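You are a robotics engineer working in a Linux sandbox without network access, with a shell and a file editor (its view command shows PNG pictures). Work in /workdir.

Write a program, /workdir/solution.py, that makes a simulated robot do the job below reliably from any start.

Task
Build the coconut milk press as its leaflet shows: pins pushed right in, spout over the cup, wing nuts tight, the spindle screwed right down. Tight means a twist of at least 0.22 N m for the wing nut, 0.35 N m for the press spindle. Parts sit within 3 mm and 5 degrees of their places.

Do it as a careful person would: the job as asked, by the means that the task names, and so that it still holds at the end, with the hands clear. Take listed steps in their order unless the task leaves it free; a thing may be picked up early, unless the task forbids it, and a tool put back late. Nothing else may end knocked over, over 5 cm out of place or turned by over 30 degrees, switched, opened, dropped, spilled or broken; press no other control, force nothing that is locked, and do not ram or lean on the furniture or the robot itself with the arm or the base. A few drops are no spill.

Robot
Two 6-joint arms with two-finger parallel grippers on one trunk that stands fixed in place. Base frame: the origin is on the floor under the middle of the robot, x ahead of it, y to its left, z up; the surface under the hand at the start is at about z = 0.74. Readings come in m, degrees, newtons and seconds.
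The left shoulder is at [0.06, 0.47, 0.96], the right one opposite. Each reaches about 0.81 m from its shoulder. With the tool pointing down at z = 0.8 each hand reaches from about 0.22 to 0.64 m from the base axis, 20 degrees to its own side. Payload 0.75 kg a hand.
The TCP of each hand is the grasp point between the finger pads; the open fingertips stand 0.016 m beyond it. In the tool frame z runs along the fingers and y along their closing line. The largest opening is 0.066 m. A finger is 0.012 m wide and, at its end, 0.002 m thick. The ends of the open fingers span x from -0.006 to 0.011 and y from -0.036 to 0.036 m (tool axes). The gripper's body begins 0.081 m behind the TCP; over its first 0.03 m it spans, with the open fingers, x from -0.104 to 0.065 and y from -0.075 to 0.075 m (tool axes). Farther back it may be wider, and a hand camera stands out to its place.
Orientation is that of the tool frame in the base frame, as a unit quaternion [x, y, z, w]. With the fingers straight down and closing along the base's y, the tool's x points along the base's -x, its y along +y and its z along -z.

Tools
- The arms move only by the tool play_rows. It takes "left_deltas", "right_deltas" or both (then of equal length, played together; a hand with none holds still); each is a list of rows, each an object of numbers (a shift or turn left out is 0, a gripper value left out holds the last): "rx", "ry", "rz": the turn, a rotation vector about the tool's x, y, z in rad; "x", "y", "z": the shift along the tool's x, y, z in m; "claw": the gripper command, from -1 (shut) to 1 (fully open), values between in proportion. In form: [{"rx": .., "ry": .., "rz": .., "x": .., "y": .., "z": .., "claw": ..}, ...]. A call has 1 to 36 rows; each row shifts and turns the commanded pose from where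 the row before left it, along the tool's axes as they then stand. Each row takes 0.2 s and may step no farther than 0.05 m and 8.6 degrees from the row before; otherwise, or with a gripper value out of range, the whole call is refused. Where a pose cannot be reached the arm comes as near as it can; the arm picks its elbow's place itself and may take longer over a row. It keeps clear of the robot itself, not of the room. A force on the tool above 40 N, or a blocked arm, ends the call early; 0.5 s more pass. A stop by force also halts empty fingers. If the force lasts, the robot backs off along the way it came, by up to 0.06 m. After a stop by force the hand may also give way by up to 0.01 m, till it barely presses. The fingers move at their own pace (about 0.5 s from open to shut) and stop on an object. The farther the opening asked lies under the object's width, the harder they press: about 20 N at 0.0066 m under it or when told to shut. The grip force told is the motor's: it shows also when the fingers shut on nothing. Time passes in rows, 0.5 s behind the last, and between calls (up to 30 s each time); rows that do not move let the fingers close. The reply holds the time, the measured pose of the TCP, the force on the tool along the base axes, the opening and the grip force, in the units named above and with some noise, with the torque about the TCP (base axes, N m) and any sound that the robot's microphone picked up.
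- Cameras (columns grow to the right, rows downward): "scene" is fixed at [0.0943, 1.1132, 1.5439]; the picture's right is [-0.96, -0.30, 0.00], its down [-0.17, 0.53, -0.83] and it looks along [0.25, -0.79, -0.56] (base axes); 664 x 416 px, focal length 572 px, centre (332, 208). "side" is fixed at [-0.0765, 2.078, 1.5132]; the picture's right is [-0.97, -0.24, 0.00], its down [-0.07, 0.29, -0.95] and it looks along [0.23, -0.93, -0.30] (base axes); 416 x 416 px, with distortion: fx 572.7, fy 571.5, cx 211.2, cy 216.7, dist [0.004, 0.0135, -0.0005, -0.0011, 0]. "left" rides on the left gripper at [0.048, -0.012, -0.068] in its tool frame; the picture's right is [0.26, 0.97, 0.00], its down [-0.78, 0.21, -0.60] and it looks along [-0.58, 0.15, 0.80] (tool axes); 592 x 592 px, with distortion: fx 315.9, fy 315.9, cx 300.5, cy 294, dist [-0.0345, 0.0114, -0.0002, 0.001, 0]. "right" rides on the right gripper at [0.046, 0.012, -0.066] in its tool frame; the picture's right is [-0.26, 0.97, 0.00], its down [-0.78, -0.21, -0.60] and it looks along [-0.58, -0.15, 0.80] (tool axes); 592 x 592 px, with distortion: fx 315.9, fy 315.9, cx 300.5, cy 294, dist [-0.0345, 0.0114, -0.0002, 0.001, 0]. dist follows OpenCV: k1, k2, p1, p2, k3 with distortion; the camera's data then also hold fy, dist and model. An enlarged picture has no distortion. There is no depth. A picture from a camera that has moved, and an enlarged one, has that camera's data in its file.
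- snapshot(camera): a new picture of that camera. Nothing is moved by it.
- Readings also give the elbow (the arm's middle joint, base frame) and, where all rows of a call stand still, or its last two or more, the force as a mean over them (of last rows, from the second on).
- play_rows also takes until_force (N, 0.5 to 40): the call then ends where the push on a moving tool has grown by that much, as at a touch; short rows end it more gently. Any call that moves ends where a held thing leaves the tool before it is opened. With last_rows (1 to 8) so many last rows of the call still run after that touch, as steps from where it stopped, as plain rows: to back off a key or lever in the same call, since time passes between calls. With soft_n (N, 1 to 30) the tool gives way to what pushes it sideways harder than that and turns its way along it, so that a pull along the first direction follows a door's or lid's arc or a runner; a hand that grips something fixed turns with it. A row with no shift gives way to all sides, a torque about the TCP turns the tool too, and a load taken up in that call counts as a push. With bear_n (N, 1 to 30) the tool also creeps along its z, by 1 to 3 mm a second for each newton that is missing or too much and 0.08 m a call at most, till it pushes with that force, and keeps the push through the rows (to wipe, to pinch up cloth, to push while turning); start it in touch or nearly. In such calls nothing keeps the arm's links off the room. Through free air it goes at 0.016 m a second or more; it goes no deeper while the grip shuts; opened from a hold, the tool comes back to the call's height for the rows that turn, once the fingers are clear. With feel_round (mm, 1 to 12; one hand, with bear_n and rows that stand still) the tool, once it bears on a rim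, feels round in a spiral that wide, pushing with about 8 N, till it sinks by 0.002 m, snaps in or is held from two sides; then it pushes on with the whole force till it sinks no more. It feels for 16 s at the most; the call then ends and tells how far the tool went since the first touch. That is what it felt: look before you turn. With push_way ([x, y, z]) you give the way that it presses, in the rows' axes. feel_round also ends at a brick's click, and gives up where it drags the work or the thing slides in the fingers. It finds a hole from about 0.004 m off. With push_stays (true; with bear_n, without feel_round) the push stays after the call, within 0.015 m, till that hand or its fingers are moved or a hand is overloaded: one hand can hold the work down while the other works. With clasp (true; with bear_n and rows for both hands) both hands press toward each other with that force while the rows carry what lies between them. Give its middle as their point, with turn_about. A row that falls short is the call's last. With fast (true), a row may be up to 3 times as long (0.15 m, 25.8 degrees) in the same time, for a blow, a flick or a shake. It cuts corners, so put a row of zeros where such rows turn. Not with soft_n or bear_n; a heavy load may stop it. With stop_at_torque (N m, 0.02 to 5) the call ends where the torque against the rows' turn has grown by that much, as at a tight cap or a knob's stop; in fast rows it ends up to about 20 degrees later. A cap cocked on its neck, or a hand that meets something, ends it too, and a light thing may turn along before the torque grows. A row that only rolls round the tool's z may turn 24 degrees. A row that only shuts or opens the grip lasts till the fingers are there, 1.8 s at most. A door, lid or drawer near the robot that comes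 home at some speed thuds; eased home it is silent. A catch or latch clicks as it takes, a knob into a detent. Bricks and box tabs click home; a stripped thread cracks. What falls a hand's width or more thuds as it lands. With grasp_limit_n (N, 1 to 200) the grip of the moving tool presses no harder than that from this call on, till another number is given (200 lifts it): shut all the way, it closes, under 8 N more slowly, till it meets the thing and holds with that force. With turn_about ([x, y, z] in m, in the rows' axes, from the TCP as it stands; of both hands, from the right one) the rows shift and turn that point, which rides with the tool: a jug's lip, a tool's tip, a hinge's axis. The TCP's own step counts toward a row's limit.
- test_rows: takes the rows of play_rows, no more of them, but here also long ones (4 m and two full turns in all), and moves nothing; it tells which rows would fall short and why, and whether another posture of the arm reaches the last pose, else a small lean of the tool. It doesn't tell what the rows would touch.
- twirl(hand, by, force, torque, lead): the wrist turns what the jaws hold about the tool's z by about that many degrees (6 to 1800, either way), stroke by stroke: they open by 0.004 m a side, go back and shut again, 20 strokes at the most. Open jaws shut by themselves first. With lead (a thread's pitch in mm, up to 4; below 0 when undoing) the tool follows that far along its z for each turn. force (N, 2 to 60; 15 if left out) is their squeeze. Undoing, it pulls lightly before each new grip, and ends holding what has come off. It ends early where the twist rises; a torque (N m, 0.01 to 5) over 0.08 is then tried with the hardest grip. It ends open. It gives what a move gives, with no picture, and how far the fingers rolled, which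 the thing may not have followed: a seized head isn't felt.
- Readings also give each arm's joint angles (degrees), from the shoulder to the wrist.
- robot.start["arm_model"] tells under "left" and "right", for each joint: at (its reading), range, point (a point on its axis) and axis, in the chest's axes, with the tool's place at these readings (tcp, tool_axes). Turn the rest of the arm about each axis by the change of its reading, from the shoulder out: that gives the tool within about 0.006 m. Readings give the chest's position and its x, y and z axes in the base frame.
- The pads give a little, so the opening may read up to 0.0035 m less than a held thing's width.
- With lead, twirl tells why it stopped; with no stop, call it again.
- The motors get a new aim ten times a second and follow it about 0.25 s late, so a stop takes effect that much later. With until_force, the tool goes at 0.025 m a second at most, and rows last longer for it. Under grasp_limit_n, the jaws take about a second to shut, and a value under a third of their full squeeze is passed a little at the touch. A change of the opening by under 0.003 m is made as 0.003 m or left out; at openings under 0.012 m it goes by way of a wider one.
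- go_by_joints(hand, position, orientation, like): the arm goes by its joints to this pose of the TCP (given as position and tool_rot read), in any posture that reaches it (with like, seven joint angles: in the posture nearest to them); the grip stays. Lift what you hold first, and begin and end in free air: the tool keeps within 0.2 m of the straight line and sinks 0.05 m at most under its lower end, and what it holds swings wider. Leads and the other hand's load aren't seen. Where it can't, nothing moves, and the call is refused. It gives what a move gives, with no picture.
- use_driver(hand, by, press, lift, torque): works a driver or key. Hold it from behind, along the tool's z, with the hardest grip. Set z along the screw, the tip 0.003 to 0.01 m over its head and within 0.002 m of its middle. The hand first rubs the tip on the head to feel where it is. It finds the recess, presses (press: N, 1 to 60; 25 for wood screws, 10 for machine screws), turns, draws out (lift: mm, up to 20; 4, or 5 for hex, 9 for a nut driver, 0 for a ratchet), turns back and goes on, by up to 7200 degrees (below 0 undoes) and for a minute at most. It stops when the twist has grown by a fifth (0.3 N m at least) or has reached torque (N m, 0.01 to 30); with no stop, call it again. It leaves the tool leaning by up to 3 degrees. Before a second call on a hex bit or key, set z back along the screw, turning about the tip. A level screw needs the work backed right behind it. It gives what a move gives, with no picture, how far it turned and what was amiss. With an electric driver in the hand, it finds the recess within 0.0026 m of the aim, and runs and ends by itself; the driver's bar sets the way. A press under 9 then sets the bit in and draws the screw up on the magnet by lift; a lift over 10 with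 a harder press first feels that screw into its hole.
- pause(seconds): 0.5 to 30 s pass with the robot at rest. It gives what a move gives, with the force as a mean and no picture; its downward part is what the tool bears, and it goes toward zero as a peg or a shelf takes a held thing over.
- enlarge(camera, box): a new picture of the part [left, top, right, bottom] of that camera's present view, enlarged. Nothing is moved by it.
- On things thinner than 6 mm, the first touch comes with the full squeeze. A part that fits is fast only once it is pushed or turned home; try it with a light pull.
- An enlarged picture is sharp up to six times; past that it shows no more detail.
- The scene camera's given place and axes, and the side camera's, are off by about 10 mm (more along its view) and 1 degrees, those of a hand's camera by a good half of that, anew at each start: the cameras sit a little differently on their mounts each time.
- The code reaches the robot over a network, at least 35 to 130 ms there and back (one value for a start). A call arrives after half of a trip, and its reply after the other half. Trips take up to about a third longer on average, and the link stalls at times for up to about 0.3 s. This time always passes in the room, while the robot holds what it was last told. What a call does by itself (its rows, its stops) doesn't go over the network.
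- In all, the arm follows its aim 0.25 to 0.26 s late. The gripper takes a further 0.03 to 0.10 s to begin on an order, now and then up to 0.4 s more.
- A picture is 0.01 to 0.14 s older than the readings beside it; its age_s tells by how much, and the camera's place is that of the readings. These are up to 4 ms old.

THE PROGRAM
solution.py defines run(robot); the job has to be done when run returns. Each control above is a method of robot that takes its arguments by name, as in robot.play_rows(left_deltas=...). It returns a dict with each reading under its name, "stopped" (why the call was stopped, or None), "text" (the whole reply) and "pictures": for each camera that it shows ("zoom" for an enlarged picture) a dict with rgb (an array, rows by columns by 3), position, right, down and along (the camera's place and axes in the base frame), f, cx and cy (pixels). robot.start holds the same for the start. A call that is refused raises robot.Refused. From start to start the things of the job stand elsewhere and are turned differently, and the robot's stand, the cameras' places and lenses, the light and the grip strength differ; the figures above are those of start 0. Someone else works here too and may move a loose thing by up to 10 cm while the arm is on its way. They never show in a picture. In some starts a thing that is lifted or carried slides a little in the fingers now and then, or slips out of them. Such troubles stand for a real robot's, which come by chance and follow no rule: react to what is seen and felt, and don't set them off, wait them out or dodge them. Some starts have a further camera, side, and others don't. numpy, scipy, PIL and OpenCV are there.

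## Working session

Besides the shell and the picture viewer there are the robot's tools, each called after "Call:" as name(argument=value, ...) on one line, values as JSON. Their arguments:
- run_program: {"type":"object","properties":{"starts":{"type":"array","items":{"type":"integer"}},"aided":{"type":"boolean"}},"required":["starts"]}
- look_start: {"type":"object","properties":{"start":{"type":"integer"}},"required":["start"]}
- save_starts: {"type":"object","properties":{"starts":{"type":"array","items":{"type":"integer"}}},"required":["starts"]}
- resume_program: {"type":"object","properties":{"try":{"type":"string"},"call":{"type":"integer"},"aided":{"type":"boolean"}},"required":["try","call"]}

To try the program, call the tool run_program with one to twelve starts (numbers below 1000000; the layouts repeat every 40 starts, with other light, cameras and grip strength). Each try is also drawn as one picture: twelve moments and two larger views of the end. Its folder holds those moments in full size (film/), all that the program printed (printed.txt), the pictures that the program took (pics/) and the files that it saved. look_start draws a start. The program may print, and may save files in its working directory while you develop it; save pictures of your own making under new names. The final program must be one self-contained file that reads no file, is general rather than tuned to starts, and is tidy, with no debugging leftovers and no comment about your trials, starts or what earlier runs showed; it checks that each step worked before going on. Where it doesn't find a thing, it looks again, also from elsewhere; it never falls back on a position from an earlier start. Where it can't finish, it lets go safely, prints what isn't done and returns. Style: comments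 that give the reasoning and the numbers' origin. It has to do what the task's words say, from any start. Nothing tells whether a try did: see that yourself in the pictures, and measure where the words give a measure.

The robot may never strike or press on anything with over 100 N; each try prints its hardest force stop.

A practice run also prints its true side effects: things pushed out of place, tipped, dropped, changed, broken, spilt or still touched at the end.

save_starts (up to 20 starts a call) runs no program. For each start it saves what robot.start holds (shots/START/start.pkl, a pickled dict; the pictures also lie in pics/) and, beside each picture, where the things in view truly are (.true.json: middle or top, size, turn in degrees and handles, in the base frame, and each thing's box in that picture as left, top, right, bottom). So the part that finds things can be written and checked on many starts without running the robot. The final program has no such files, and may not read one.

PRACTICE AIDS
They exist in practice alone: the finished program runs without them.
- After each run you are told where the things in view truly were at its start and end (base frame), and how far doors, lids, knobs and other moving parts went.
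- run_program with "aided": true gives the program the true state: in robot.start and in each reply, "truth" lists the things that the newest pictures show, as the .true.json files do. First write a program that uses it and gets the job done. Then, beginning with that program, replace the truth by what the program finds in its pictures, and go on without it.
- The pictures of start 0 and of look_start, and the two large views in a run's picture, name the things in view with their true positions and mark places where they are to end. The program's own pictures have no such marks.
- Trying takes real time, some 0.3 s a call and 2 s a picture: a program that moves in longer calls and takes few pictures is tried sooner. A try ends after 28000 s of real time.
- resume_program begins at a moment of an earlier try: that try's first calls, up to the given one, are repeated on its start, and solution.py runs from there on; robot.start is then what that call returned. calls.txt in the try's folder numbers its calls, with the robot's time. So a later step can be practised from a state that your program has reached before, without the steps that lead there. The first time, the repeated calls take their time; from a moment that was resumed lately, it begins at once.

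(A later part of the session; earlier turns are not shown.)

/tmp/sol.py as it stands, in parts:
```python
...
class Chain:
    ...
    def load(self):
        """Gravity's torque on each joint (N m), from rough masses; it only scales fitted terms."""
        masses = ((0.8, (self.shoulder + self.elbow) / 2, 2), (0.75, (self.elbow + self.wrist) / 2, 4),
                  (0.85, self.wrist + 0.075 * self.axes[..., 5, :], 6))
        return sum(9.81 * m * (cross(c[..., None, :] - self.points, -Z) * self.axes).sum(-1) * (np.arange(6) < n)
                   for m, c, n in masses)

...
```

```bash
cd /workdir; cat src/75_hands.py
```

```text
# ---------------------------------------------------------------- taking, fitting and leaving parts

class Hands:
    def __init__(self, rig, eyes, finder):
        self.rig, self.eyes, self.finder = rig, eyes, finder

    def reach(self, arm, T, back):
        """Bring the tool to the pose T by way of a point so far behind it."""
        self.rig.travel(arm, arm.posture(moved(T, back)))
        arm.line(T)

    def close_on(self, plan):
        """Put the fingers round a part, after a last look at it, and shut them."""
        arm, bite, thing, kind = plan.arm, plan.bite, plan.source.thing, plan.source.thing.kind
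        thing.T, arm.tried = plan.start, (kind, bite)
        if arm.width < WIDEST - 3 * MM:
            arm.grip(WIDEST)
        self.rig.travel(arm, arm.posture(thing.T @ bite.G @ shift(z=-HOVER)))
        view = self.eyes.look(arm, thing.middle, thing.shape.size + 0.02)
        if thing.anchor is None and kind is not BASE:
            fit = self.finder.close_fit(view, kind, thing.T, self.eyes.blinds(thing))
        else:
            fit = locate(view, thing.shape, [Fit(thing.T, spread(3, 1.5))], self.eyes.blinds(thing), tries=80)
        self.eyes.drawn.append((view, thing.shape, inv(view.C) @ fit.T))
        off = change(thing.T, fit.T, bite.centre)
        print('   v%d hover %.2f' % (view.n, fit.merit), off / np.repeat([MM, DEG], 3))
        if fit.merit < LIKELY - 0.05:
            raise Lost(thing)
        thing.T = fit.T
        if norm(off[:3]) > 0.012 or norm(off[3:]) > 15 * DEG:
            # From here the pan's spout may be out of sight, and so the way that it is turned.
            raise Lost(thing) if kind is PAN else Trouble(f"the {thing.name} lies otherwise than it seemed")
        G = thing.T @ bite.G
        if bite.opening * MM < WIDEST - 3 * MM:
            arm.grip(bite.opening * MM)
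        arm.line(G @ shift(z=-0.022))
        arm.settle(G @ shift(z=-0.022), within=1.2 * MM, slack=G[:3, 2], tries=4)
        arm.line(G, step=0.008)
        arm.settle(G, within=1.2 * MM, tries=2)
        if norm(change(arm.T, G)[:3]) > 5 * MM:
            raise Trouble(f"the fingers don't get round the {thing.name}")
        arm.grip(0, grasp_limit_n=kind.squeeze)
        print('   width %.1f of %.1f' % (arm.width / MM, bite.width), change(arm.T, G) / np.repeat([MM, DEG], 3))
        if not -5 < arm.width / MM - bite.width < 3.5:
            raise Lost(thing) if arm.width < 0.8 * MM else Trouble(f"the fingers shut to {arm.width / MM:.0f} mm on the {thing.name}")

    def take(self, plan):
        """Pick a part up, and see how it sits in the hand."""
        arm, thing, out = plan.arm, plan.source.thing, plan.source.out
        self.close_on(plan)
        # The fingers have drawn the part to their middle.
        centre = carry(inv(arm.T) @ thing.T, plan.bite.centre)
        thing.anchor, thing.local, thing.seat = arm, shift(y=-centre[1]) @ inv(arm.T) @ thing.T, None
        arm.held, arm.bite, thing.doubtful = thing, plan.bite, False
        if out.any():
            arm.line(moved(arm.T, out), step=0.01)
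            self.check_hold(arm)

    def grip_doubt(self, arm, size=1.0):
        """A held part shifts along the pads, and above all swings about the closing line."""
        pivot = lever(arm.held.middle - carry(arm.T, np.array([PAD_X, 0, TIP - 4]) * MM))
        return pivot @ turned(spread(np.array([1.5, 0.7, 1.5]) * size, np.array([2, 4, 2]) * size), arm.T) @ pivot.T

    def check_hold(self, arm):
        """Measure how a part sits in the hand. If it has slid down a long way, its upright edges still
        fit where it was; so any fit that isn't very good has to beat those farther down."""
        thing, eyes = arm.held, self.eyes
        size, clarity, blinds = thing.shape.size, thing.kind.clarity, eyes.blinds(thing)
        for own in (True, False):
            view = eyes.look(arm, thing.middle, 1.3 * size) if own else eyes.watch(
                [self.rig.other(arm)], thing.middle, size + 0.03, 0.3, 30, [thing])
            fit = locate(view, thing.shape, [Fit(thing.T, self.grip_doubt(arm, 1 if own else 2))], blinds, tries=60)
            if fit.merit < (SURE + 0.03) * clarity:
                priors = [Fit(moved(thing.T, -drop * Z), self.grip_doubt(arm, wide))
                          for drop in np.arange(0, min(size, 0.075), 0.008) for wide in (2.5, 7)]
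                other = locate(view, thing.shape, priors, blinds, tries=50)
                fit = other if other.merit > fit.merit + 0.04 and other.share > 0.6 * fit.share else fit
            eyes.drawn.append((view, thing.shape, inv(view.C) @ fit.T))
            print('   v%d hold %.2f share %.2f' % (view.n, fit.merit / clarity, fit.share), change(thing.T, fit.T, thing.shape.middle) / np.repeat([MM, DEG], 3))
            if fit.merit > LIKELY * clarity:
                thing.T = fit.T
                return
        raise Trouble(f"the {thing.name} doesn't show in the hand")

    def leave(self, arm, anchor=None):
        """Let go of a part where it is, and draw the hand back."""
        thing = arm.held
        arm.relax()
        thing.attach(anchor)
        arm.held = arm.tried = None
        arm.grip(arm.bite.opening * MM)
        arm.line(arm.T @ shift(z=-HOVER), step=0.012)

    def put_down(self, arm, T):
        """Set the held part down at the pose T. The last 3 mm make sure that it stands."""
        self.rig.travel(arm, arm.posture(moved(T, 0.03 * Z) @ inv(arm.held.local)))
        with contextlib.suppress(Trouble):  # it has to be put down all the same
            self.check_hold(arm)
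        tool = T @ inv(arm.held.local)
        self.reach(arm, moved(tool, 0.008 * Z), 0.014 * Z)
        arm.settle(moved(tool, 0.008 * Z), within=1.5 * MM, tries=3)
        arm.line(moved(tool, -0.003 * Z), step=0.003)
        self.leave(arm)

    def gauge(self, arm, point, seat, thing, doubt):
        """A Gauge for a part and its seat's guides, which have some play on the base."""
        doubts = {self.finder.base: spread(2.5, 0.5)}
        for guide in reversed(seat.guides):
            doubts.setdefault(guide, spread(*guide.kind.play))
        if seat.kind is NUT:  # the stud has only 0.7 mm of play in the crosshead's hole
            post, crosshead = seat.guides
            post.attach(crosshead)
            hole = lever(post.middle - carry(post.T, (SHOULDER_Z + 16) * MM * Z))
            doubts[post] = hole @ spread((0.5, 0.5, 0.3), (0.8, 0.8, 1.5)) @ hole.T
        return Gauge(self.eyes, arm, point, {**doubts, thing: doubt}, [*seat.guides, thing])

    def line_up(self, arm, seat, guide, point, radius):
        """Measure a held part against the guide that it is to meet at a point."""
        thing = arm.held
        gauge = self.gauge(arm, point, seat, thing, self.grip_doubt(arm))
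        gauge.take(self.eyes.look(arm, (point + thing.middle) / 2, max(seat.radius, 0.7 * thing.shape.size)), (thing, guide))
        doubt = gauge.narrow(thing, guide, seat.inward, radius, 0.35 * MM, [self.rig.other(arm)])
        print('   lined up, doubt %.2f' % (doubt / MM), change(thing.T, seat.place() @ seat.variant(thing.T), seat.tip) / np.repeat([MM, DEG], 3))
        if gauge.scores[thing] < 0.45 or doubt > 1.2 * MM and guide not in gauge.missed and thing in gauge.missed:
            raise Trouble(f"the {thing.name} doesn't show in the hand")
        if doubt > 1.2 * MM:
            raise Lost(self.finder.base)

    @contextlib.contextmanager
    def base_held_down(self, worker, end):
        """A pin takes up to 25 N, and some 10 N slide the base. So while one arm works its way to the
        pose 'end', the other presses on the base with 22 N, and with 7 N against the pin's way. The
        nearer it is to the pin's line, the less the base can swing round it."""
        rig, base, arm = self.rig, self.finder.base, self.rig.other(worker)
        spots = [(x, y, PLATE) for x, y in itertools.product((50, -95), (-85, -55, 55, 85))]
        spots += [41.2 * level(a) + PEDESTAL_TOP * Z for a in np.arange(8) * np.pi / 4]
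        leans = [-Z] + [level(a) * np.sin(lean) - Z * np.cos(lean) for lean in (20 * DEG, 35 * DEG) for a in np.arange(12) * np.pi / 6]
        tip, way = np.array([PAD_X, 0, TIP]) * MM, base.T[:3, 0]
        T = np.array([frame(z, level(a), p) for p in carry(base.T, np.array(spots) * MM) for z in leans
                      for a in np.arange(8) * np.pi / 4]) @ shift(*-tip)
        q = arm.posture(moved(T, 0.02 * Z))
        beside = np.abs((T[:, :3, 3] - end[:3, 3]) @ base.T[:3, 1])
        cost = strain(q) + 0.1 * np.nan_to_num(np.abs(q - arm.q)).sum(1) + T[:, 2, 2] + 15 * beside
        # The commands lead both arms by some 30 or 40 mm, and the robot keeps those apart.
        ahead = worker.posture([worker.T, end, moved(end, 0.04 * way)])
        busy = worker.balls(ahead[np.isfinite(ahead).all(1)])
        order = np.argsort(cost)[:np.isfinite(cost).sum()]
        for i in order[rig.room(placed(moved(T[order], 0.02 * Z), OUTPOSTS[1:])) > 0.012]:
            balls = arm.balls(arm.posture([moved(T[i], step) for step in (0.02 * Z, 0.008 * Z, -0.025 * (Z + way))]), 0)
            if (rig.room(balls[0]) > 0.012 and rig.room(balls[1]) > 0.004 and rig.apart(balls, busy).min() > 0.03
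                    and rig.route(arm, q[i]) is not None):
                break
        else:
            print('   no brace')
            yield
            return
        print('   brace', carry(inv(base.T) @ T[i], tip) / MM, T[i, :3, 2])
        arm.grip(0, grasp_limit_n=200)
        rig.travel(arm, q[i], make_way=False)
        try:
            arm.settle(moved(T[i], 0.008 * Z), tip, 2 * MM, Z, 2)
            arm.line(moved(T[i], -2 * MM * Z), step=4 * MM)
            forces = [-Z * down - way * back for down, back in ((4, 0), (9, 0), (15, 0), (20, 2), (22, 5), (22, 7))]
            arm.press([arm.T] * len(forces), forces, tip)
            print('   braced', change(T[i], arm.T, tip) / np.repeat([MM, DEG], 3), arm.force)
            yield
        finally:
            worker.relax()
            print('   unbraced', change(T[i], arm.T, tip) / np.repeat([MM, DEG], 3), arm.force)
            arm.relax()
            arm.line(moved(arm.T, 0.025 * Z))
            rig.park_all([arm])

    def hook(self, arm, seat, variant):
        """The posts lean in their sockets by up to 3 mm at the top, each its own way. So the crosshead
        goes onto one stud first, tilted, and draws that along till the other hole is over its stud.
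        If it lands on a stud's top it swivels in the fingers, which the hand's camera shows."""
        thing = arm.held
        posts = sorted(seat.guides, key=lambda post: -norm(post.middle - self.rig.other(arm).shoulder))
        holes = [POST_Y * MM * Y * np.sign(carry(inv(seat.place() @ variant), post.middle)[1]) for post in posts]

        def top(i):
            return carry(posts[i].T, STUD_TOP * MM * Z)

        def over(i, heights, aside=0 * Z):
            """The tool's pose with hole i over its stud, and both holes so many mm above the studs' tops."""
            T = seat.place() @ variant @ turn(X, (heights[0] - heights[1]) * MM / (2 * holes[0][1]))
            return moved(T, top(i) + heights[i] * MM * Z + aside - carry(T, holes[i])) @ inv(thing.local)

        missed = None
        for _ in range(9):
            heights = np.array([(carry(thing.T, holes[i]) - top(i))[2] / MM for i in (0, 1)])
            print('   hook', heights, 'studs apart %.1f' % (norm(top(0) - top(1)) / MM))
            if heights.max() < -3.5:
                return True
            i = int(heights[0] < -3.5)
            ready, near, down = np.array([[(7, 22), (2.5, 19), (-7, 10)], [(-7, 5), (-7, 2.5), (-8, -7)]][i])
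            if missed == i:
                # Friction drags the post along to the end of its play; so the circles are wider than that.
                arm.trace([over(i, heights + (down - heights) * t, (3 + 3 * t) * MM * level(4 * np.pi * t))
                           for t in np.linspace(0, 1, 18)] + [over(i, down)] * 2)
                missed = None
            else:
                arm.line(over(i, ready), step=5 * MM)
                self.line_up(arm, seat, posts[i], top(i), 0.055)
                arm.line(over(i, near), step=5 * MM)
                arm.settle(over(i, near), carry(thing.local, holes[i]), slack=Z, tries=8 - 3 * i)
                arm.line(over(i, down), step=1.5 * MM)
                missed = i
            self.check_hold(arm)
        return False

    def insert(self, arm, seat, goal):
        """Push the held part into its seat. Tells whether it has gone in; a pin, at least half way."""
        thing, way = arm.held, seat.inward
        tip, across = carry(thing.local, seat.tip), frame(way, goal[:3, 1])[:3, :2].T

        def tool(short, aside=np.zeros(2)):
            return moved(goal, aside @ across - short * way) @ inv(thing.local)

        if seat.short(thing) > seat.depth:
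            arm.line(tool(seat.depth + 2.5 * MM), about=tip)
            arm.settle(tool(seat.depth + 2.5 * MM), tip, slack=way)
            arm.line(tool(max(seat.depth - 7 * MM, -2 * MM)), step=2.5 * MM)
        # A pin is a push fit: at the end it gets a little more force than it slid with.
        force, firm, aside, stalls, on_rim = 0.0, 10.0 * (seat.kind is PIN), np.zeros(2), 0, False
        short = min(seat.short(thing) + 3 * MM, seat.depth)
        for _ in range(40):
            before, short = short, seat.short(thing)
            off = across @ change(thing.T, goal, seat.tip)[:3]
            print('      F %.0f short %.1f' % (force, short / MM), off / MM, arm.force)
            if norm(off) > 0.012:
                raise Trouble(f"the {thing.name} is far off its place")
            inside, moving = short < max(seat.depth - 4.5 * MM, 1.5 * MM), before - short > 0.8 * MM
            if inside and on_rim:  # it may only have given way in the fingers
                self.check_hold(arm)
                if not seat.entered(thing, MM):
                    return False
                tip = carry(thing.local, seat.tip)
            on_rim = not inside and force > 0
            home = short < (2 * MM if force >= 3 and not moving else 1.2 * MM)
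            if stalls == 2 or home and force >= firm or short < -4 * MM:  # in the last case the base slides
                break
            if inside and moving and not force and not firm and short > 2 * MM:
                arm.line(tool(-2 * MM), step=4 * MM)
                continue
            if firm and short > 2.5 * MM:
                firm = min(force + 2.5, seat.force)
            if not moving or not force or home:
                most = seat.force if inside else min(seat.force, 11)  # on a rim, more would only shove the base
                stalls += force >= most
                force = min(force + 1 + seat.force / 15, most)
            # On the rim it is steered back to the middle; a wriggle helps it over chamfers and friction.
            aside = aside * 0.5 if inside else np.clip(aside + 0.6 * off, -2.5 * MM, 2.5 * MM)
            radius = (seat.wriggle if force > 2 else MM) + stalls * MM
            circle = [] if moving or home else [radius * level(a)[:2] for a in np.arange(6) * np.pi / 3]
            poses = [tool(short - 2 * MM, aside + step) for step in (*circle, 0, 0)]
            arm.press(poses, [force * way] * len(poses), tip)
        return short < (seat.depth / 2 if seat.kind is PIN else 2.5 * MM)

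    def start_thread(self, arm, seat, goal):
        """Turn a nut a little under a light push. Once its thread has caught, it doesn't follow the hand up."""
        tip = carry(arm.held.local, seat.tip)
        poses = [around(goal, goal[:3, 3], -Z * a) @ inv(arm.held.local) for a in np.linspace(0, TWIST, 13)]
        self.rig.make_room(arm, arm.path(poses))
        arm.press(poses, [-3 * Z] * len(poses), tip)
        low = arm.T
        arm.trace([moved(low, up * MM * Z) for up in (3, 6, 9)])
        rise = change(low, arm.T, tip)[2]
        print('   thread: short %.1f rise %.1f' % ((carry(low, tip) - goal[:3, 3])[2] / MM, rise / MM), arm.force)
        if rise < 4 * MM:
            arm.trace([low])
        return rise < 4 * MM

    def fit(self, arm, seat, end):
        """Bring the held part to its seat, where it is to have about the pose 'end', and put it in.
        A pin or a thread that has been started goes on from where it is."""
        thing, variant = arm.held, seat.variant(end)

        def before():
            return moved(seat.place() @ variant, -seat.inward * (seat.depth + 0.008)) @ inv(thing.local)

        def started():
            return seat.entered(thing, 12 * MM * (seat.kind is PIN))

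        def withdraw():
            if seat.short(thing) < seat.depth + 3 * MM:
                arm.line(moved(arm.T, seat.inward * (seat.short(thing) - seat.depth - 0.008)), step=5 * MM)

        def attempt():
            self.check_hold(arm)
            if not started():
                withdraw()
                arm.line(before(), step=5 * MM, about=carry(thing.local, seat.tip))
            if seat.kind is not CROSSHEAD:
                mouth = carry(thing.T, seat.tip) + (seat.short(thing) - seat.depth) / 2 * seat.inward
                self.line_up(arm, seat, seat.guides[0], mouth, seat.radius)
            elif not self.hook(arm, seat, variant):
                raise Trouble("the crosshead doesn't go over the studs")
            goal = seat.place() @ variant
            end = goal @ inv(thing.local)
            with self.base_held_down(arm, end) if seat.kind is PIN else contextlib.nullcontext():
                if seat.kind is not PIN:
                    self.rig.make_room(arm, arm.path([end]))
                home = self.insert(arm, seat, goal)
                if seat.kind is NUT:
                    home = seat.entered(thing, 0) and self.start_thread(arm, seat, goal)
                if not home:
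                    withdraw()
                return home

        if not started():
            self.reach(arm, before(), -0.006 * seat.inward)
        try:
            if not any(attempt() for _ in range(3)):
                raise Trouble(f"the {thing.name} doesn't go into its place")
        except Trouble:
            if (arm.adrift or seat.kind in (PIN, NUT)) and seat.entered(thing, 2 * MM):  # it sticks: better to take it anew
                self.leave(arm, self.finder.base)
            elif seat.entered(thing, -3 * MM):
                with contextlib.suppress(Trouble):
                    withdraw()
            raise

    def back_off(self, arm):
        """After a mishap, get the hand into free air: upward with a part, else back along the fingers."""
        if self.rig.room(arm.balls()) < 0.015:
            arm.relax()
            if not arm.held:
                arm.grip(arm.width + 0.012)
            arm.line(moved(arm.T, 0.03 * Z) if arm.held else arm.T @ shift(z=-0.035), step=0.008)

    def inspect(self, thing, seat):
        """Look at a part in its seat. Tells whether it is within the job's 3 mm and 5 degrees of
        its place; a pin has to be right in."""
        guide = seat.guides[-1]
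        for doubt in (spread(1.5, 1.5), spread(7, 8)):
            gauge = self.gauge(None, thing.middle, seat, thing, doubt)
            gauge.narrow(thing, guide, 0 * Z, max(seat.radius, thing.shape.size + 0.01), 0.6 * MM, self.rig.arms)
            off = change(seat.place() @ shift(z=-seat.travel) @ seat.variant(thing.T), thing.T, thing.shape.middle)
            if len(seat.turns) > 2:  # it may be turned any way about its own axis
                off[3:] = cross(seat.place()[:3, 2], thing.T[:3, 2])
            print('   inspect', thing.name, 'score %.2f guide %.2f' % (gauge.scores[thing], gauge.scores[guide]), off / np.repeat([MM, DEG], 3))
            seen = gauge.scores[thing] > LIKELY - 0.05
            if seen and norm(off[:3]) < 2.8 * MM and norm(off[3:]) < 4.5 * DEG and (thing.kind is not PIN or seat.short(thing) < 1.3 * MM):
                return True
            if seen and gauge.scores[guide]:
                return False
        # If the guide doesn't show either, the whole press has moved.
        raise Lost(thing if gauge.scores[guide] else self.finder.base)
```

```bash
cd /workdir; for s in 62 63; do ls runs/046_start$s/film | tr '\n' ' '; echo; done; python - <<'E'
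import json,glob,os
for s in (62,63):
    fs=sorted(glob.glob(f'runs/046_start{s}/pics/*.json'))
    print(s,len(fs)); print(json.load(open(fs[60])))
E
awk 'NR>=225 && NR<=330' runs/046_start62/calls.txt | awk '{printf "%s:%s:%s ",$1,$2,substr($4,1,3)}'; echo; ls runs/046_start62/pics | grep png | tr -d 'a-z_.' | tr '\n' ' '
```

```text
00_0s.png 01_28s.png 02_60s.png 03_86s.png 04_117s.png 05_149s.png 06_201s.png 07_259s.png 08_327s.png 09_409s.png 10_589s.png 11_730s.png 
00_0s.png 01_39s.png 02_61s.png 03_103s.png 04_132s.png 05_186s.png 06_243s.png 07_354s.png 08_442s.png 09_627s.png 10_732s.png 11_823s.png 
62 138
{'position': [0.3197, -0.0496, 0.87], 'right': [-0.4785, -0.877, 0.0431], 'down': [-0.7828, 0.4482, 0.4315], 'along': [-0.3978, 0.1728, -0.9011], 'f': 553.4, 'cx': 285.9, 'cy': 410.4, 'age_s': 0.023}
63 138
{'position': [0.0255, 0.0196, 0.9758], 'right': [0.2323, 0.9655, 0.1174], 'down': [0.2507, -0.176, 0.9519], 'along': [0.9398, -0.1917, -0.283], 'f': 1745.9, 'cx': 165.1, 'cy': 984.1, 'age_s': 0.05}
225:362.1:pla 226:362.1:enl 227:365.2:pla 228:365.3:enl 229:370.8:pla 230:370.9:enl 231:372.6:pla 232:372.7:enl 233:373.8:pla 234:374.6:pla 235:375.7:pla 236:376.9:pla 237:378.5:pla 238:379.2:pla 239:380.6:pla 240:382.1:pla 241:384.6:pla 242:384.6:enl 243:387.9:pla 244:391.9:pla 245:394.7:pla 246:394.7:enl 247:397.0:pla 248:397.1:enl 249:399.4:pla 250:399.4:enl 251:408.8:pla 252:408.9:enl 253:421.8:pla 254:421.8:enl 255:423.4:pla 256:423.5:enl 257:425.2:pla 258:425.3:enl 259:427.3:pla 260:427.4:enl 261:429.2:pla 262:429.2:enl 263:430.8:pla 264:430.9:enl 265:432.5:pla 266:432.5:enl 267:434.9:pla 268:435.0:enl 269:437.3:pla 270:437.3:enl 271:438.9:pla 272:439.0:enl 273:472.2:pla 274:472.2:enl 275:474.7:pla 276:474.7:enl 277:475.9:pla 278:475.9:enl 279:478.2:pla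 280:478.2:enl 281:482.2:pla 282:482.2:enl 283:484.1:pla 284:484.1:enl 285:486.1:pla 286:486.2:enl 287:488.4:pla 288:488.4:enl 289:490.2:pla 290:490.3:enl 291:492.0:pla 292:492.0:enl 293:494.2:pla 294:494.3:enl 295:495.9:pla 296:495.9:enl 297:529.7:pla 298:529.8:enl 299:534.9:pla 300:535.0:enl 301:538.6:pla 302:538.6:enl 303:541.9:pla 304:541.9:enl 305:543.0:pla 306:548.1:pla 307:551.4:pla 308:559.1:pla 309:560.1:pla 310:560.1:enl 311:561.1:pla 312:562.3:pla 313:563.5:pla 314:564.6:pla 315:566.0:pla 316:567.1:pla 317:568.3:pla 318:569.3:pla 319:571.8:pla 320:571.8:enl 321:574.9:pla 322:575.6:pla 323:575.6:enl 324:576.5:pla 325:576.5:enl 326:580.7:pla 327:580.7:enl 328:581.6:pla 329:583.2:pla 330:584.1:pla 
000 000 000 000 002 004 007 010 012 016 020 023 025 028 032 035 037 040 042 045 047 050 052 055 057 059 062 064 067 069 072 074 077 078 080 083 085 087 089 092 094 096 099 100 103 133 136 138 140 143 173 175 177 181 195 197 201 204 213 218 220 222 223 224 235 237 238 245 254 257 259 261 264 266 268 279 283 285 287 290 292 294 296 298 300 303 305 307 309 311 314 316 318 320 322 324 326 328 330 332 334 336 339 341 343 345 352 362 365 367 369 388 390 392 394 396 398 400 402 404 407 409 411 414 416 418 420 422 424 426 428 430 432 434 436 439 441 443 
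```

View /workdir/runs/046_start62/film.png

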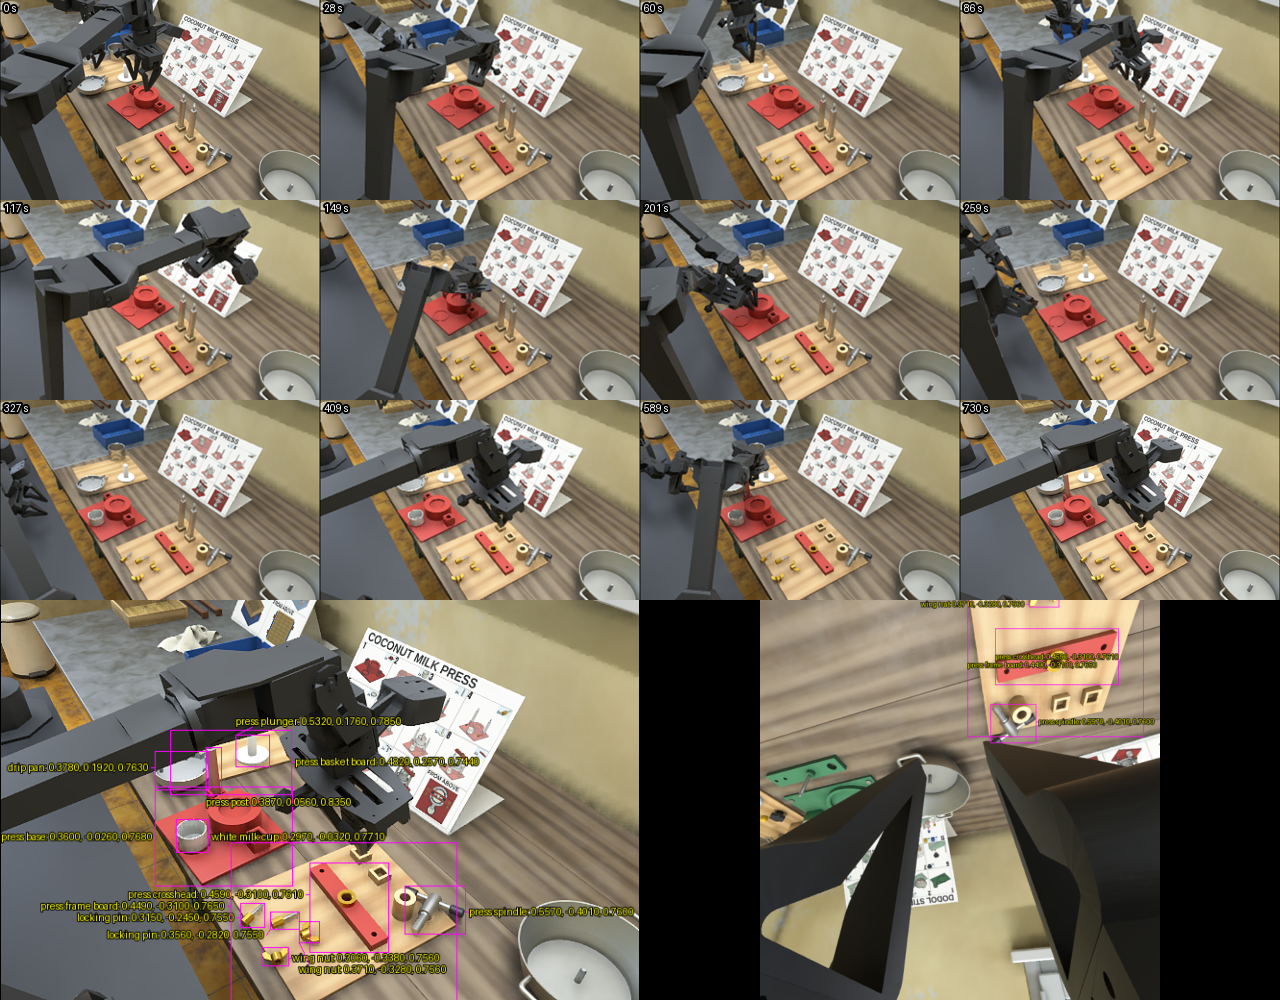

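View /workdir/runs/046_start63/film.png

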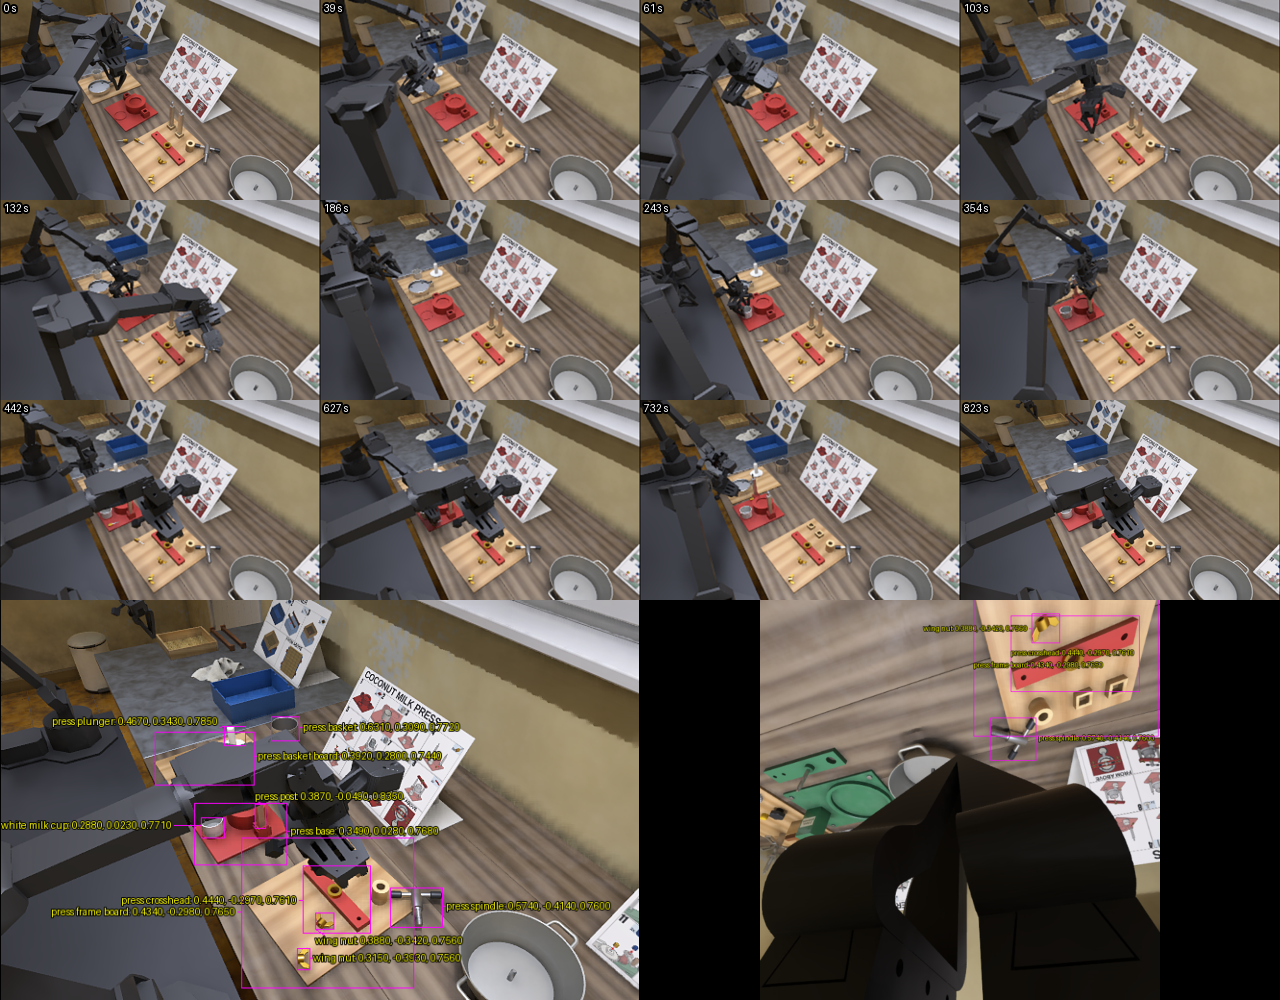

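```bash
cd /workdir; cat src/50_rig.py; cat src/70_plan.py
```

```text
# ---------------------------------------------------------------- both arms in the room

MARGIN = 0.025  # room kept on the way; the arm cuts corners by less than that
# Balls for a first sieve of tool poses: the fingertips, the rail's ends and the case on the gripper's back.
OUTPOSTS = np.array([[0, 0, 0, 15], [0, 70, -94, 15], [0, -70, -94, 15], [-78, 0, -127, 31]]) * MM


class NoWay(Trouble):
    """No safe way leads to a posture."""


class Rig:
    """Both arms, the things that they know of, and safe ways between those."""

    def __init__(self, robot):
        self.robot = robot
        self.arms = [Arm(self, name) for name in HANDS]
        self.things = [obstacle("robot's platform", -500, 175, -800, 800, 0, 840)]

    def call(self, method, **arguments):
        try:
            reply = getattr(self.robot, method)(**arguments)
        except self.robot.Refused as refusal:
            raise Trouble(f"{method} was refused: {refusal}") from None
        if method != "enlarge":
            for arm in self.arms:
                arm.read(reply)
        return reply

    def other(self, arm):
        return self.arms[arm is self.arms[0]]

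    def standing(self, skip=()):
        return [t for t in self.things if t not in skip and t.anchor not in self.arms]

    def top(self, points, inset=0.0):
        """Height of the level top under each point: the table's, a board's or the base plate's."""
        points = np.asarray(points)
        heights = np.full(points.shape[:-1], TABLE)
        for thing in self.things:
            if thing.kind in TOPS:
                low, high, height = TOPS[thing.kind]
                local = carry(inv(thing.T), points)[..., :2]
                heights[((local > low + inset) & (local < high - inset)).all(-1)] = TABLE + height
        return heights

    def room(self, balls, skip=(), arm=None):
        """The least gap, 40 mm at most, that each set of balls leaves to the table, to the standing
        things and, if an arm is named, to that arm."""
        centres, radii = balls[..., :3].reshape(-1, 3), balls[..., 3].ravel()
        gap = np.minimum(centres[:, 2] - TABLE, radii + 0.04)
        for thing in self.standing(skip):
            T = thing.T
            corners = carry(T, thing.shape.corners)
            near = np.flatnonzero(centres[:, 2] - gap < corners[:, 2].max())
            outside = np.maximum(corners.min(0) - centres[near], centres[near] - corners.max(0)).max(1)
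            near = near[outside < gap[near]]
            if len(near):
                gap[near] = np.minimum(gap[near], thing.shape.gap((centres[near] - T[:3, 3]) @ T[:3, :3]))
        least = (gap - radii).reshape(balls.shape[:-1]).min(-1)
        # The robot keeps its arms farther apart than they need to be.
        return np.minimum(least, self.apart(balls, arm.balls()) - 0.015) if arm else least

    def apart(self, balls, others):
        """The least gap between each set of balls and some others; small ones count as 8 mm in radius."""
        others = others.reshape(-1, 4)
        others = others[(others[:, 3] > 0.008) | (np.arange(len(others)) % 6 == 0)]
        gap = (cdist(balls[..., :3].reshape(-1, 3), others[:, :3]) - np.maximum(others[:, 3], 0.008)).min(1)
        return (gap.reshape(balls.shape[:-1]) - balls[..., 3]).min(-1)

    def make_room(self, arm, q):
        """Park the other arm if this one is to work near it, in any of these postures. The robot keeps
        the arms' commands apart, and those lead a pushing arm by up to 70 mm."""
        if np.min(self.apart(arm.balls(q), self.other(arm).balls())) < 0.07:
            self.park(self.other(arm))

    def way_out(self, arm, q):
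        """Readings along a straight way from a cramped posture into the open: the way with most room."""
        T = arm.chain(q).T
        ways = [Z, -T[:3, 2], unit(Z - T[:3, 2])] + [unit(level(a) + up * Z) for a in np.arange(12) * np.pi / 6 for up in (0.1, 1)]
        far = np.arange(0, 0.2, 0.008)
        paths = arm.posture([[moved(T, way * f) for f in far] for way in ways])
        reached = np.isfinite(strain(paths)) & (np.abs(paths - q).max(-1) < 90 * DEG)
        room = np.where(reached, self.room(arm.balls(np.nan_to_num(paths)), arm=self.other(arm)), -1)
        worth = np.minimum.accumulate(room + 0.003 * (far < 0.01), 1) + 0.5 * np.minimum(room, MARGIN) - 0.02 * far
        way, steps = np.unravel_index(worth.argmax(), worth.shape)
        return paths[way, :steps + 1]

    def route(self, arm, goal, margin=MARGIN, start=None):
        """Corners of a way, straight in the joints, on which the arm keeps a margin."""
        if not np.isfinite(goal).all():
            return None
        start, other = arm.q if start is None else start, self.other(arm)
        ends = arm.chain(np.array([start, goal])).T[:, :3, 3]
        end_room = self.room(arm.balls(np.array([start, goal])), arm=other)
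        if end_room[1] < 0:
            return None

        def raised(q):
            """Fifteen stops near a posture: above it, nearer the shoulder, and back along the tool."""
            T = arm.chain(q).T
            inward = unit((arm.shoulder - T[:3, 3]) * [1, 1, 0])
            ways = [up * Z + back * inward for up in (0.04, 0.09, 0.15, 0.24) for back in (0, 0.05, 0.12)]
            return arm.posture([moved(T, way) for way in ways + [-back * T[:3, 2] for back in (0.04, 0.08, 0.13)]])

        stops = np.vstack([start, goal, raised(start), raised(goal), raised((start + goal) / 2), self.rest(arm)])
        good = np.flatnonzero(np.isfinite(strain(stops[2:]))) + 2
        firsts, lasts = good[good < 17], good[(good >= 17) & (good < 32)]
        ways = [(0, 1)] + [(0, i, 1) for i in good] + [(0, i, j, 1) for i in good for j in good if i < 17 <= j or j < 32 <= i and j >= 17]
        ways += [(0, i, len(stops) - 1, j, 1) for i in firsts for j in lasts]

        @functools.cache
        def length(i, j):
            return np.abs((stops[i] - stops[j]) * [0.5, 0.5, 0.4, 0.2, 0.2, 0.12]).sum() + 0.05

        @functools.cache
        def free(i, j):
            path = np.linspace(stops[i], stops[j], int(length(i, j) / 0.025) + 2)
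            far = norm(arm.chain(path).T[:, None, :3, 3] - ends, axis=2)
            # The margin tapers off toward ends that lie nearer than that to something.
            need = np.minimum(margin, (end_room - 2 * MM + 0.15 * far).min(1))
            return np.isfinite(strain(path[1:-1])[far[1:-1, 0] > 0.05]).all() and (self.room(arm.balls(path), arm=other) >= need).all()

        for way in sorted(ways, key=lambda way: sum(map(length, way, way[1:]))):
            if all(map(free, way, way[1:])):
                return stops[list(way)]
        return None

    def rest(self, arm):
        """The posture in which an arm is out of the other's way: high up on its own side."""
        return arm.posture(frame(-Z + 0.3 * X, Y, (0.33, 0.47 * arm.side, 1.1)))

    def travel(self, arm, goal, make_way=True):
        if make_way:
            self.make_room(arm, goal)
        try:
            self.cross_over(arm, goal, make_way)
        except HeldBack:
            if make_way:
                self.park(self.other(arm))
            self.cross_over(arm, goal, False, 2 * MARGIN)

    def cross_over(self, arm, goal, make_way, margin=MARGIN):
        if arm.adrift:
            arm.take_aim()
        corners, step, first, last = self.route(arm, goal, margin), 0.035, [], []
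        if corners is None and make_way:
            self.park(self.other(arm))
            corners = self.route(arm, goal)
        if corners is None and self.room(arm.balls(goal), arm=self.other(arm)) > 0:
            first, last = self.way_out(arm, arm.q), self.way_out(arm, goal)[::-1]
            corners = self.route(arm, last[0], start=first[-1])
            if corners is None:  # slower, it cuts corners less
                corners, step = self.route(arm, last[0], MARGIN / 3, first[-1]), 0.012
        if corners is None:
            raise NoWay(f"the {arm.name} arm has no free way")
        if len(first) > 1:
            arm.run(first, step=0.008)
        arm.run(*(np.linspace(a, b, 30) for a, b in zip(corners, corners[1:])), step=step)
        if len(last) > 1:
            arm.settle(arm.chain(last[0]).T, within=2 * MM, tries=2)
            arm.run(last, step=0.008)

    def park(self, arm):
        if np.abs(arm.q - self.rest(arm)).max() > 5 * DEG:
            self.travel(arm, self.rest(arm), make_way=False)

    def park_all(self, arms):
        """Park these arms as far as can be. One may have to wait till the other has gone."""
        for arm in (*arms, *arms[:-1]):
            with contextlib.suppress(Trouble):
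                self.park(arm)


# ---------------------------------------------------------------- choosing holds

HOVER = 0.045  # the open hand waits this far behind a hold, where its camera sees the part
TWIST = 60 * DEG  # a nut is turned so far before it is let go: twice what it takes to catch


class Seat:
    """A place in the press. place() gives the part's pose there, and any of so many turns about
    its z will do. It goes in along 'way', with its point 'tip' first (part's frame, mm), for the
    last 'depth' mm. The guides are the things that it has to meet; it stays with the first.
    It is pushed with 'force' (N) at most, and wriggled in circles of 'wriggle' mm if it sticks.
    From there a part with a thread is screwed down by 'travel' mm."""

    def __init__(self, name, kind, place, guides, depth, turns=None, tip=(0, 0, 0), way=-Z, radius=0.05,
                 force=6.0, wriggle=1.0, travel=0.0):
        self.name, self.kind, self.place, self.guides = name, kind, place, guides
        self.depth, self.tip, self.way, self.radius = depth * MM, np.array(tip) * MM, way, radius
        self.force, self.wriggle, self.travel = force, wriggle * MM, travel * MM
        self.turns = kind.symmetries if turns is None else np.array([turn(Z, 2 * np.pi * k / turns) for k in range(turns)])

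    @property
    def inward(self):
        return self.place()[:3, :3] @ self.way

    def variant(self, T):
        """The allowed turn that comes nearest to the pose T."""
        return min(self.turns, key=lambda S: norm(change(self.place() @ S, T)[3:]))

    def short(self, thing):
        """How far a part still has to go."""
        return (carry(self.place(), self.tip) - carry(thing.T, self.tip)) @ self.inward

    def entered(self, thing, depth):
        """Whether a part is in line with its seat, and has gone in by so much."""
        beside = norm(cross(change(thing.T, self.place(), self.tip)[:3], self.inward))
        return beside < 4 * MM and self.short(thing) < self.depth - depth


class Spot:
    """Poses of a part (n, 4, 4) at which a hand is to take or leave it, with the way that the part
    comes out from there. Tells what each bite costs there, for either arm."""

    def __init__(self, rig, thing, poses, out=0.03 * Z, seat=None):
        self.rig, self.thing, self.poses, self.out = rig, thing, poses, out
        self.twist = TWIST if seat and seat.kind is NUT else 0.0
        self.push = seat.inward if seat and seat.kind is PIN else 0 * Z
        self.bites = [bite for bite in thing.kind.bites if not (seat and bite.rough)]

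    def stations(self, G):
        """The tool's poses on the way to and from the holds G: with the part, then without."""
        turned_on = [around(G, self.poses[0][:3, 3], -Z * a) for a in np.linspace(0, self.twist, 4)[1:] if a]
        last = turned_on[-1] if turned_on else G
        return np.stack([moved(G, self.out), G, *turned_on, last @ shift(z=-0.4 * HOVER), last @ shift(z=-HOVER)], -3)

    def bounds(self, arm, grips):
        """The cost of reach alone, for each pose (rows) and grip (columns)."""
        q = arm.posture(self.stations(self.poses[:, None] @ grips), rough=True)
        jumps = np.nan_to_num(np.abs(np.diff(q, axis=-2))).max((-1, -2)) > np.pi  # past a joint's stop
        # The first joint is soft: on a lever of 0.45 m it gives 20 N, on one of 0.6 m only 12 N.
        weak = (max(abs(cross(self.poses[0][:3, 3] - arm.shoulder, self.push)[2]) - 0.42, 0) / 0.07) ** 2
        return np.where(jumps, np.inf, strain(q).max(-1) + 0.15 * np.nan_to_num(np.abs(q[..., 1, 3])) + weak)

    def best(self, arm, grip, opening, bounds):
        """The least whole cost of a grip, and the pose that it belongs to."""
        order = [i for i in np.argsort(bounds)[:8] if np.isfinite(bounds[i])]
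        if not order:
            return np.inf, None
        T = self.stations(self.poses[order] @ grip)
        balls = np.concatenate([arm.chain(arm.posture(T, rough=True)).balls(), placed(T, hand_balls(opening))], -2)
        stout = balls[0, 0, :, 3] > 14 * MM  # the hand's body needs more room than its fingers
        fingers, body = (self.rig.room(balls[:, :, part], skip=[self.thing]).min(1) for part in (~stout, stout))
        tight = 2 * np.clip(1 - fingers / (9 * MM), 0, 1) ** 2 + 2 * np.clip(1 - body / (18 * MM), 0, 1) ** 2
        tight += 4 * (fingers < 0.5 * MM)  # the soft arm lets a finger graze, but that is the last resort
        cost = np.where((fingers > -2 * MM) & (body > 2 * MM), bounds[order] + tight, np.inf)
        return cost.min(), self.poses[order[cost.argmin()]] if np.isfinite(cost.min()) else None


class Plan:
    """Take a part from a Spot, where it has the pose 'start', with this arm and bite, and leave it at 'end'."""

    def __init__(self, cost, source=None, arm=None, bite=None, start=None, end=None):
        self.cost, self.source, self.arm, self.bite, self.start, self.end = cost, source, arm, bite, start, end


def cheapest(plans):
    return min(plans, key=lambda plan: plan.cost)


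class Planner:
    def __init__(self, rig):
        self.rig = rig
        self.random = np.random.default_rng(0)

    def source(self, thing, T=None):
        """Where a part is taken from. One that stands in a hole comes out along its axis."""
        T, out = thing.T if T is None else T, 0.03 * Z
        corners = carry(T, thing.shape.corners)
        gap = (corners[:, 2] - self.rig.top(corners, 3 * MM)).min()
        if -7 * MM < gap < 4 * MM:  # it does lie on that top; the gap is an error of the look
            T = moved(T, -gap * Z)
        if thing.kind in (POST, SPINDLE, PLUNGER) and T[2, 2] > 0.9:
            sunk = self.rig.room(placed(T, np.array([[0, 0, z, 0] for z in np.arange(5, 70, 5) * MM])), skip=[thing])
            out = T[:3, 2] * (0.075 if sunk < 0.015 else 0.03)
        return Spot(self.rig, thing, T @ thing.kind.symmetries, out)

    def target(self, thing, seat):
        return Spot(self.rig, thing, seat.place() @ seat.turns, -seat.inward * (seat.depth + 0.014), seat)

    def move(self, source, target, arms=None, bites=None, limit=np.inf):
        """The cheapest way to take a part from one Spot to another in one hold."""
        bites = bites or target.bites
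        grips, penalties = np.array([b.G for b in bites]), np.array([b.penalty for b in bites])
        plan = Plan(limit)
        for arm in arms or self.rig.arms:
            here, there = source.bounds(arm, grips), target.bounds(arm, grips)
            least = here.min(0) + there.min(0) + penalties
            for i in np.argsort(least):
                if least[i] >= plan.cost:
                    break
                first, start = source.best(arm, grips[i], bites[i].opening, here[:, i])
                if first + there[:, i].min() + penalties[i] < plan.cost:
                    second, end = target.best(arm, grips[i], bites[i].opening, there[:, i])
                    if first + second + penalties[i] < plan.cost:
                        plan = Plan(first + second + penalties[i], source, arm, bites[i], start, end)
        return plan

    def onward(self, arm, spot, extra=0.0):
        """The best of a Spot's poses for the part that an arm holds already; None if none will do."""
        grip = inv(arm.held.local)
        return spot.best(arm, grip, arm.bite.opening, spot.bounds(arm, grip[None])[:, 0] + extra)[1]

    def aside(self, arm):
        """A pose in which a held part can be put down: one that it rests in, or else as it hangs."""
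        thing = arm.held
        hanging = pose(thing.T[:3, :3])
        for rests in (None, [moved(hanging, -carry(hanging, thing.shape.corners)[:, 2].min() * Z)]):
            poses = np.array([T @ S for T, S in zip(self.free_places(thing, rests=rests), itertools.cycle(thing.kind.symmetries))])
            if len(poses):
                extra = norm(poses[:, :3, 3] - thing.T[:3, 3], axis=1) + (poses @ inv(thing.local))[:, 2, 2]
                if (T := self.onward(arm, Spot(self.rig, thing, poses), extra)) is not None:
                    return T
        raise Trouble(f"there is no room to put the {thing.name} down")

    def usable(self, spot, most=40):
        """For each arm, the best bites that work at a Spot, and what they cost."""
        usable = {}
        for arm in self.rig.arms:
            bounds = spot.bounds(arm, np.array([b.G for b in spot.bites]))
            costs = [spot.best(arm, b.G, b.opening, bounds[:, i])[0] + b.penalty for i, b in enumerate(spot.bites)]
            usable[arm] = [(costs[i], spot.bites[i]) for i in np.argsort(costs)[:most] if np.isfinite(costs[i])]
        return usable

    def free_places(self, thing, keep_off=None, rests=None):
        """Poses in which a part can be put down: flat on one top, and well clear of the rest.
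        The table is sure to be there only between the boards' outer edges."""
        rig, kind = self.rig, thing.kind
        corners = np.vstack([carry(t.T, t.shape.corners) for t in rig.things if t.kind in TOPS])
        heights = np.array([carry(rest, kind.weight)[2] for rest in kind.rests])
        if not rests:
            rests = kind.rests[:1] if kind.stands and kind is not POST else [r for r, h in zip(kind.rests, heights) if h < 1.1 * heights.min()]
        # Every other place is drawn from the middle, where both arms reach.
        places = self.random.uniform(corners.min(0), corners.max(0), (int(2500 + 120000 * thing.shape.size), 3))
        places[::2, :2] = self.random.normal((0.38, 0), (0.08, 0.17), places[::2, :2].shape)
        places[:, 2] = rig.top(places)
        poses = np.array([lying(kind, rests[i % len(rests)], self.random.uniform(0, 2 * np.pi), p) for i, p in enumerate(places)])
        balls = placed(poses, kind.balls[:40])
        rim = balls[..., None, :3] + (balls[..., None, 3:] + 0.01) * np.array([X, Y, -X, -Y])
        flat = (rig.top(rim) == places[:, None, None, 2]) & ((rim > corners.min(0)) & (rim < corners.max(0)))[..., :2].all(-1)
        flat = flat.all((1, 2))
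        poses = poses[flat][rig.room(balls[flat] + [0, 0, 0.021, 0.018], skip=[thing]) > 0]
        return [T for T in poses if not (keep_off and keep_off(T[:3, 3]))][:500]

    def detour(self, source, target=None, keep_off=None, near=None):
        """Where no one hold will do: the cheapest way to put the part down so that it can be taken
        anew to the target. With no target any easy place will do, best one near a point or the part."""
        thing = source.thing
        near = (target or source).poses[0][:3, 3] if near is None else near
        ends = [self.usable(spot) for spot in (source, target) if spot]
        rated = []
        for T in self.free_places(thing, keep_off):
            spot = self.source(thing, T)
            costs = [min([np.min(spot.bounds(arm, np.array([b.G for _, b in usable])).min(0) + [c for c, _ in usable])
                          for arm, usable in end.items() if usable], default=np.inf) for end in ends]
            rated.append((sum(costs) + norm(T[:3, 3] - thing.T[:3, 3]) + 2 * norm(T[:3, 3] - near), spot))
        best = Plan(np.inf)
        for least, spot in sorted(rated, key=lambda r: r[0])[:25]:
            if least < best.cost + 0.5:
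                plan = self.move(source, spot, bites=[b for usable in ends[0].values() for _, b in usable])
                if plan.arm and target:
                    plan.cost += self.move(spot, target, bites=[b for usable in ends[1].values() for _, b in usable]).cost
                elif plan.arm:
                    plan.cost += 3 * norm(plan.end[:3, 3] - near)
                best = cheapest([best, plan])
        return best

    def toward(self, seat, things):
        """The next move that brings one of these parts toward a seat, and whether it ends there.
        With each detour that a part has made already, another has to promise more."""
        sources = [self.source(thing) for thing in things]
        direct = cheapest(self.move(source, self.target(source.thing, seat)) for source in sources)
        gain = 1.5 + 2 * max(thing.detours for thing in things)
        if direct.cost > gain + 1.5:
            detour = cheapest(self.detour(source, self.target(source.thing, seat)) for source in sources)
            if detour.cost + gain < direct.cost:
                return detour, False
        if direct.arm:
            return direct, True
        return cheapest(self.detour(source, near=np.array([0.35, 0, TABLE])) for source in sources), False
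```

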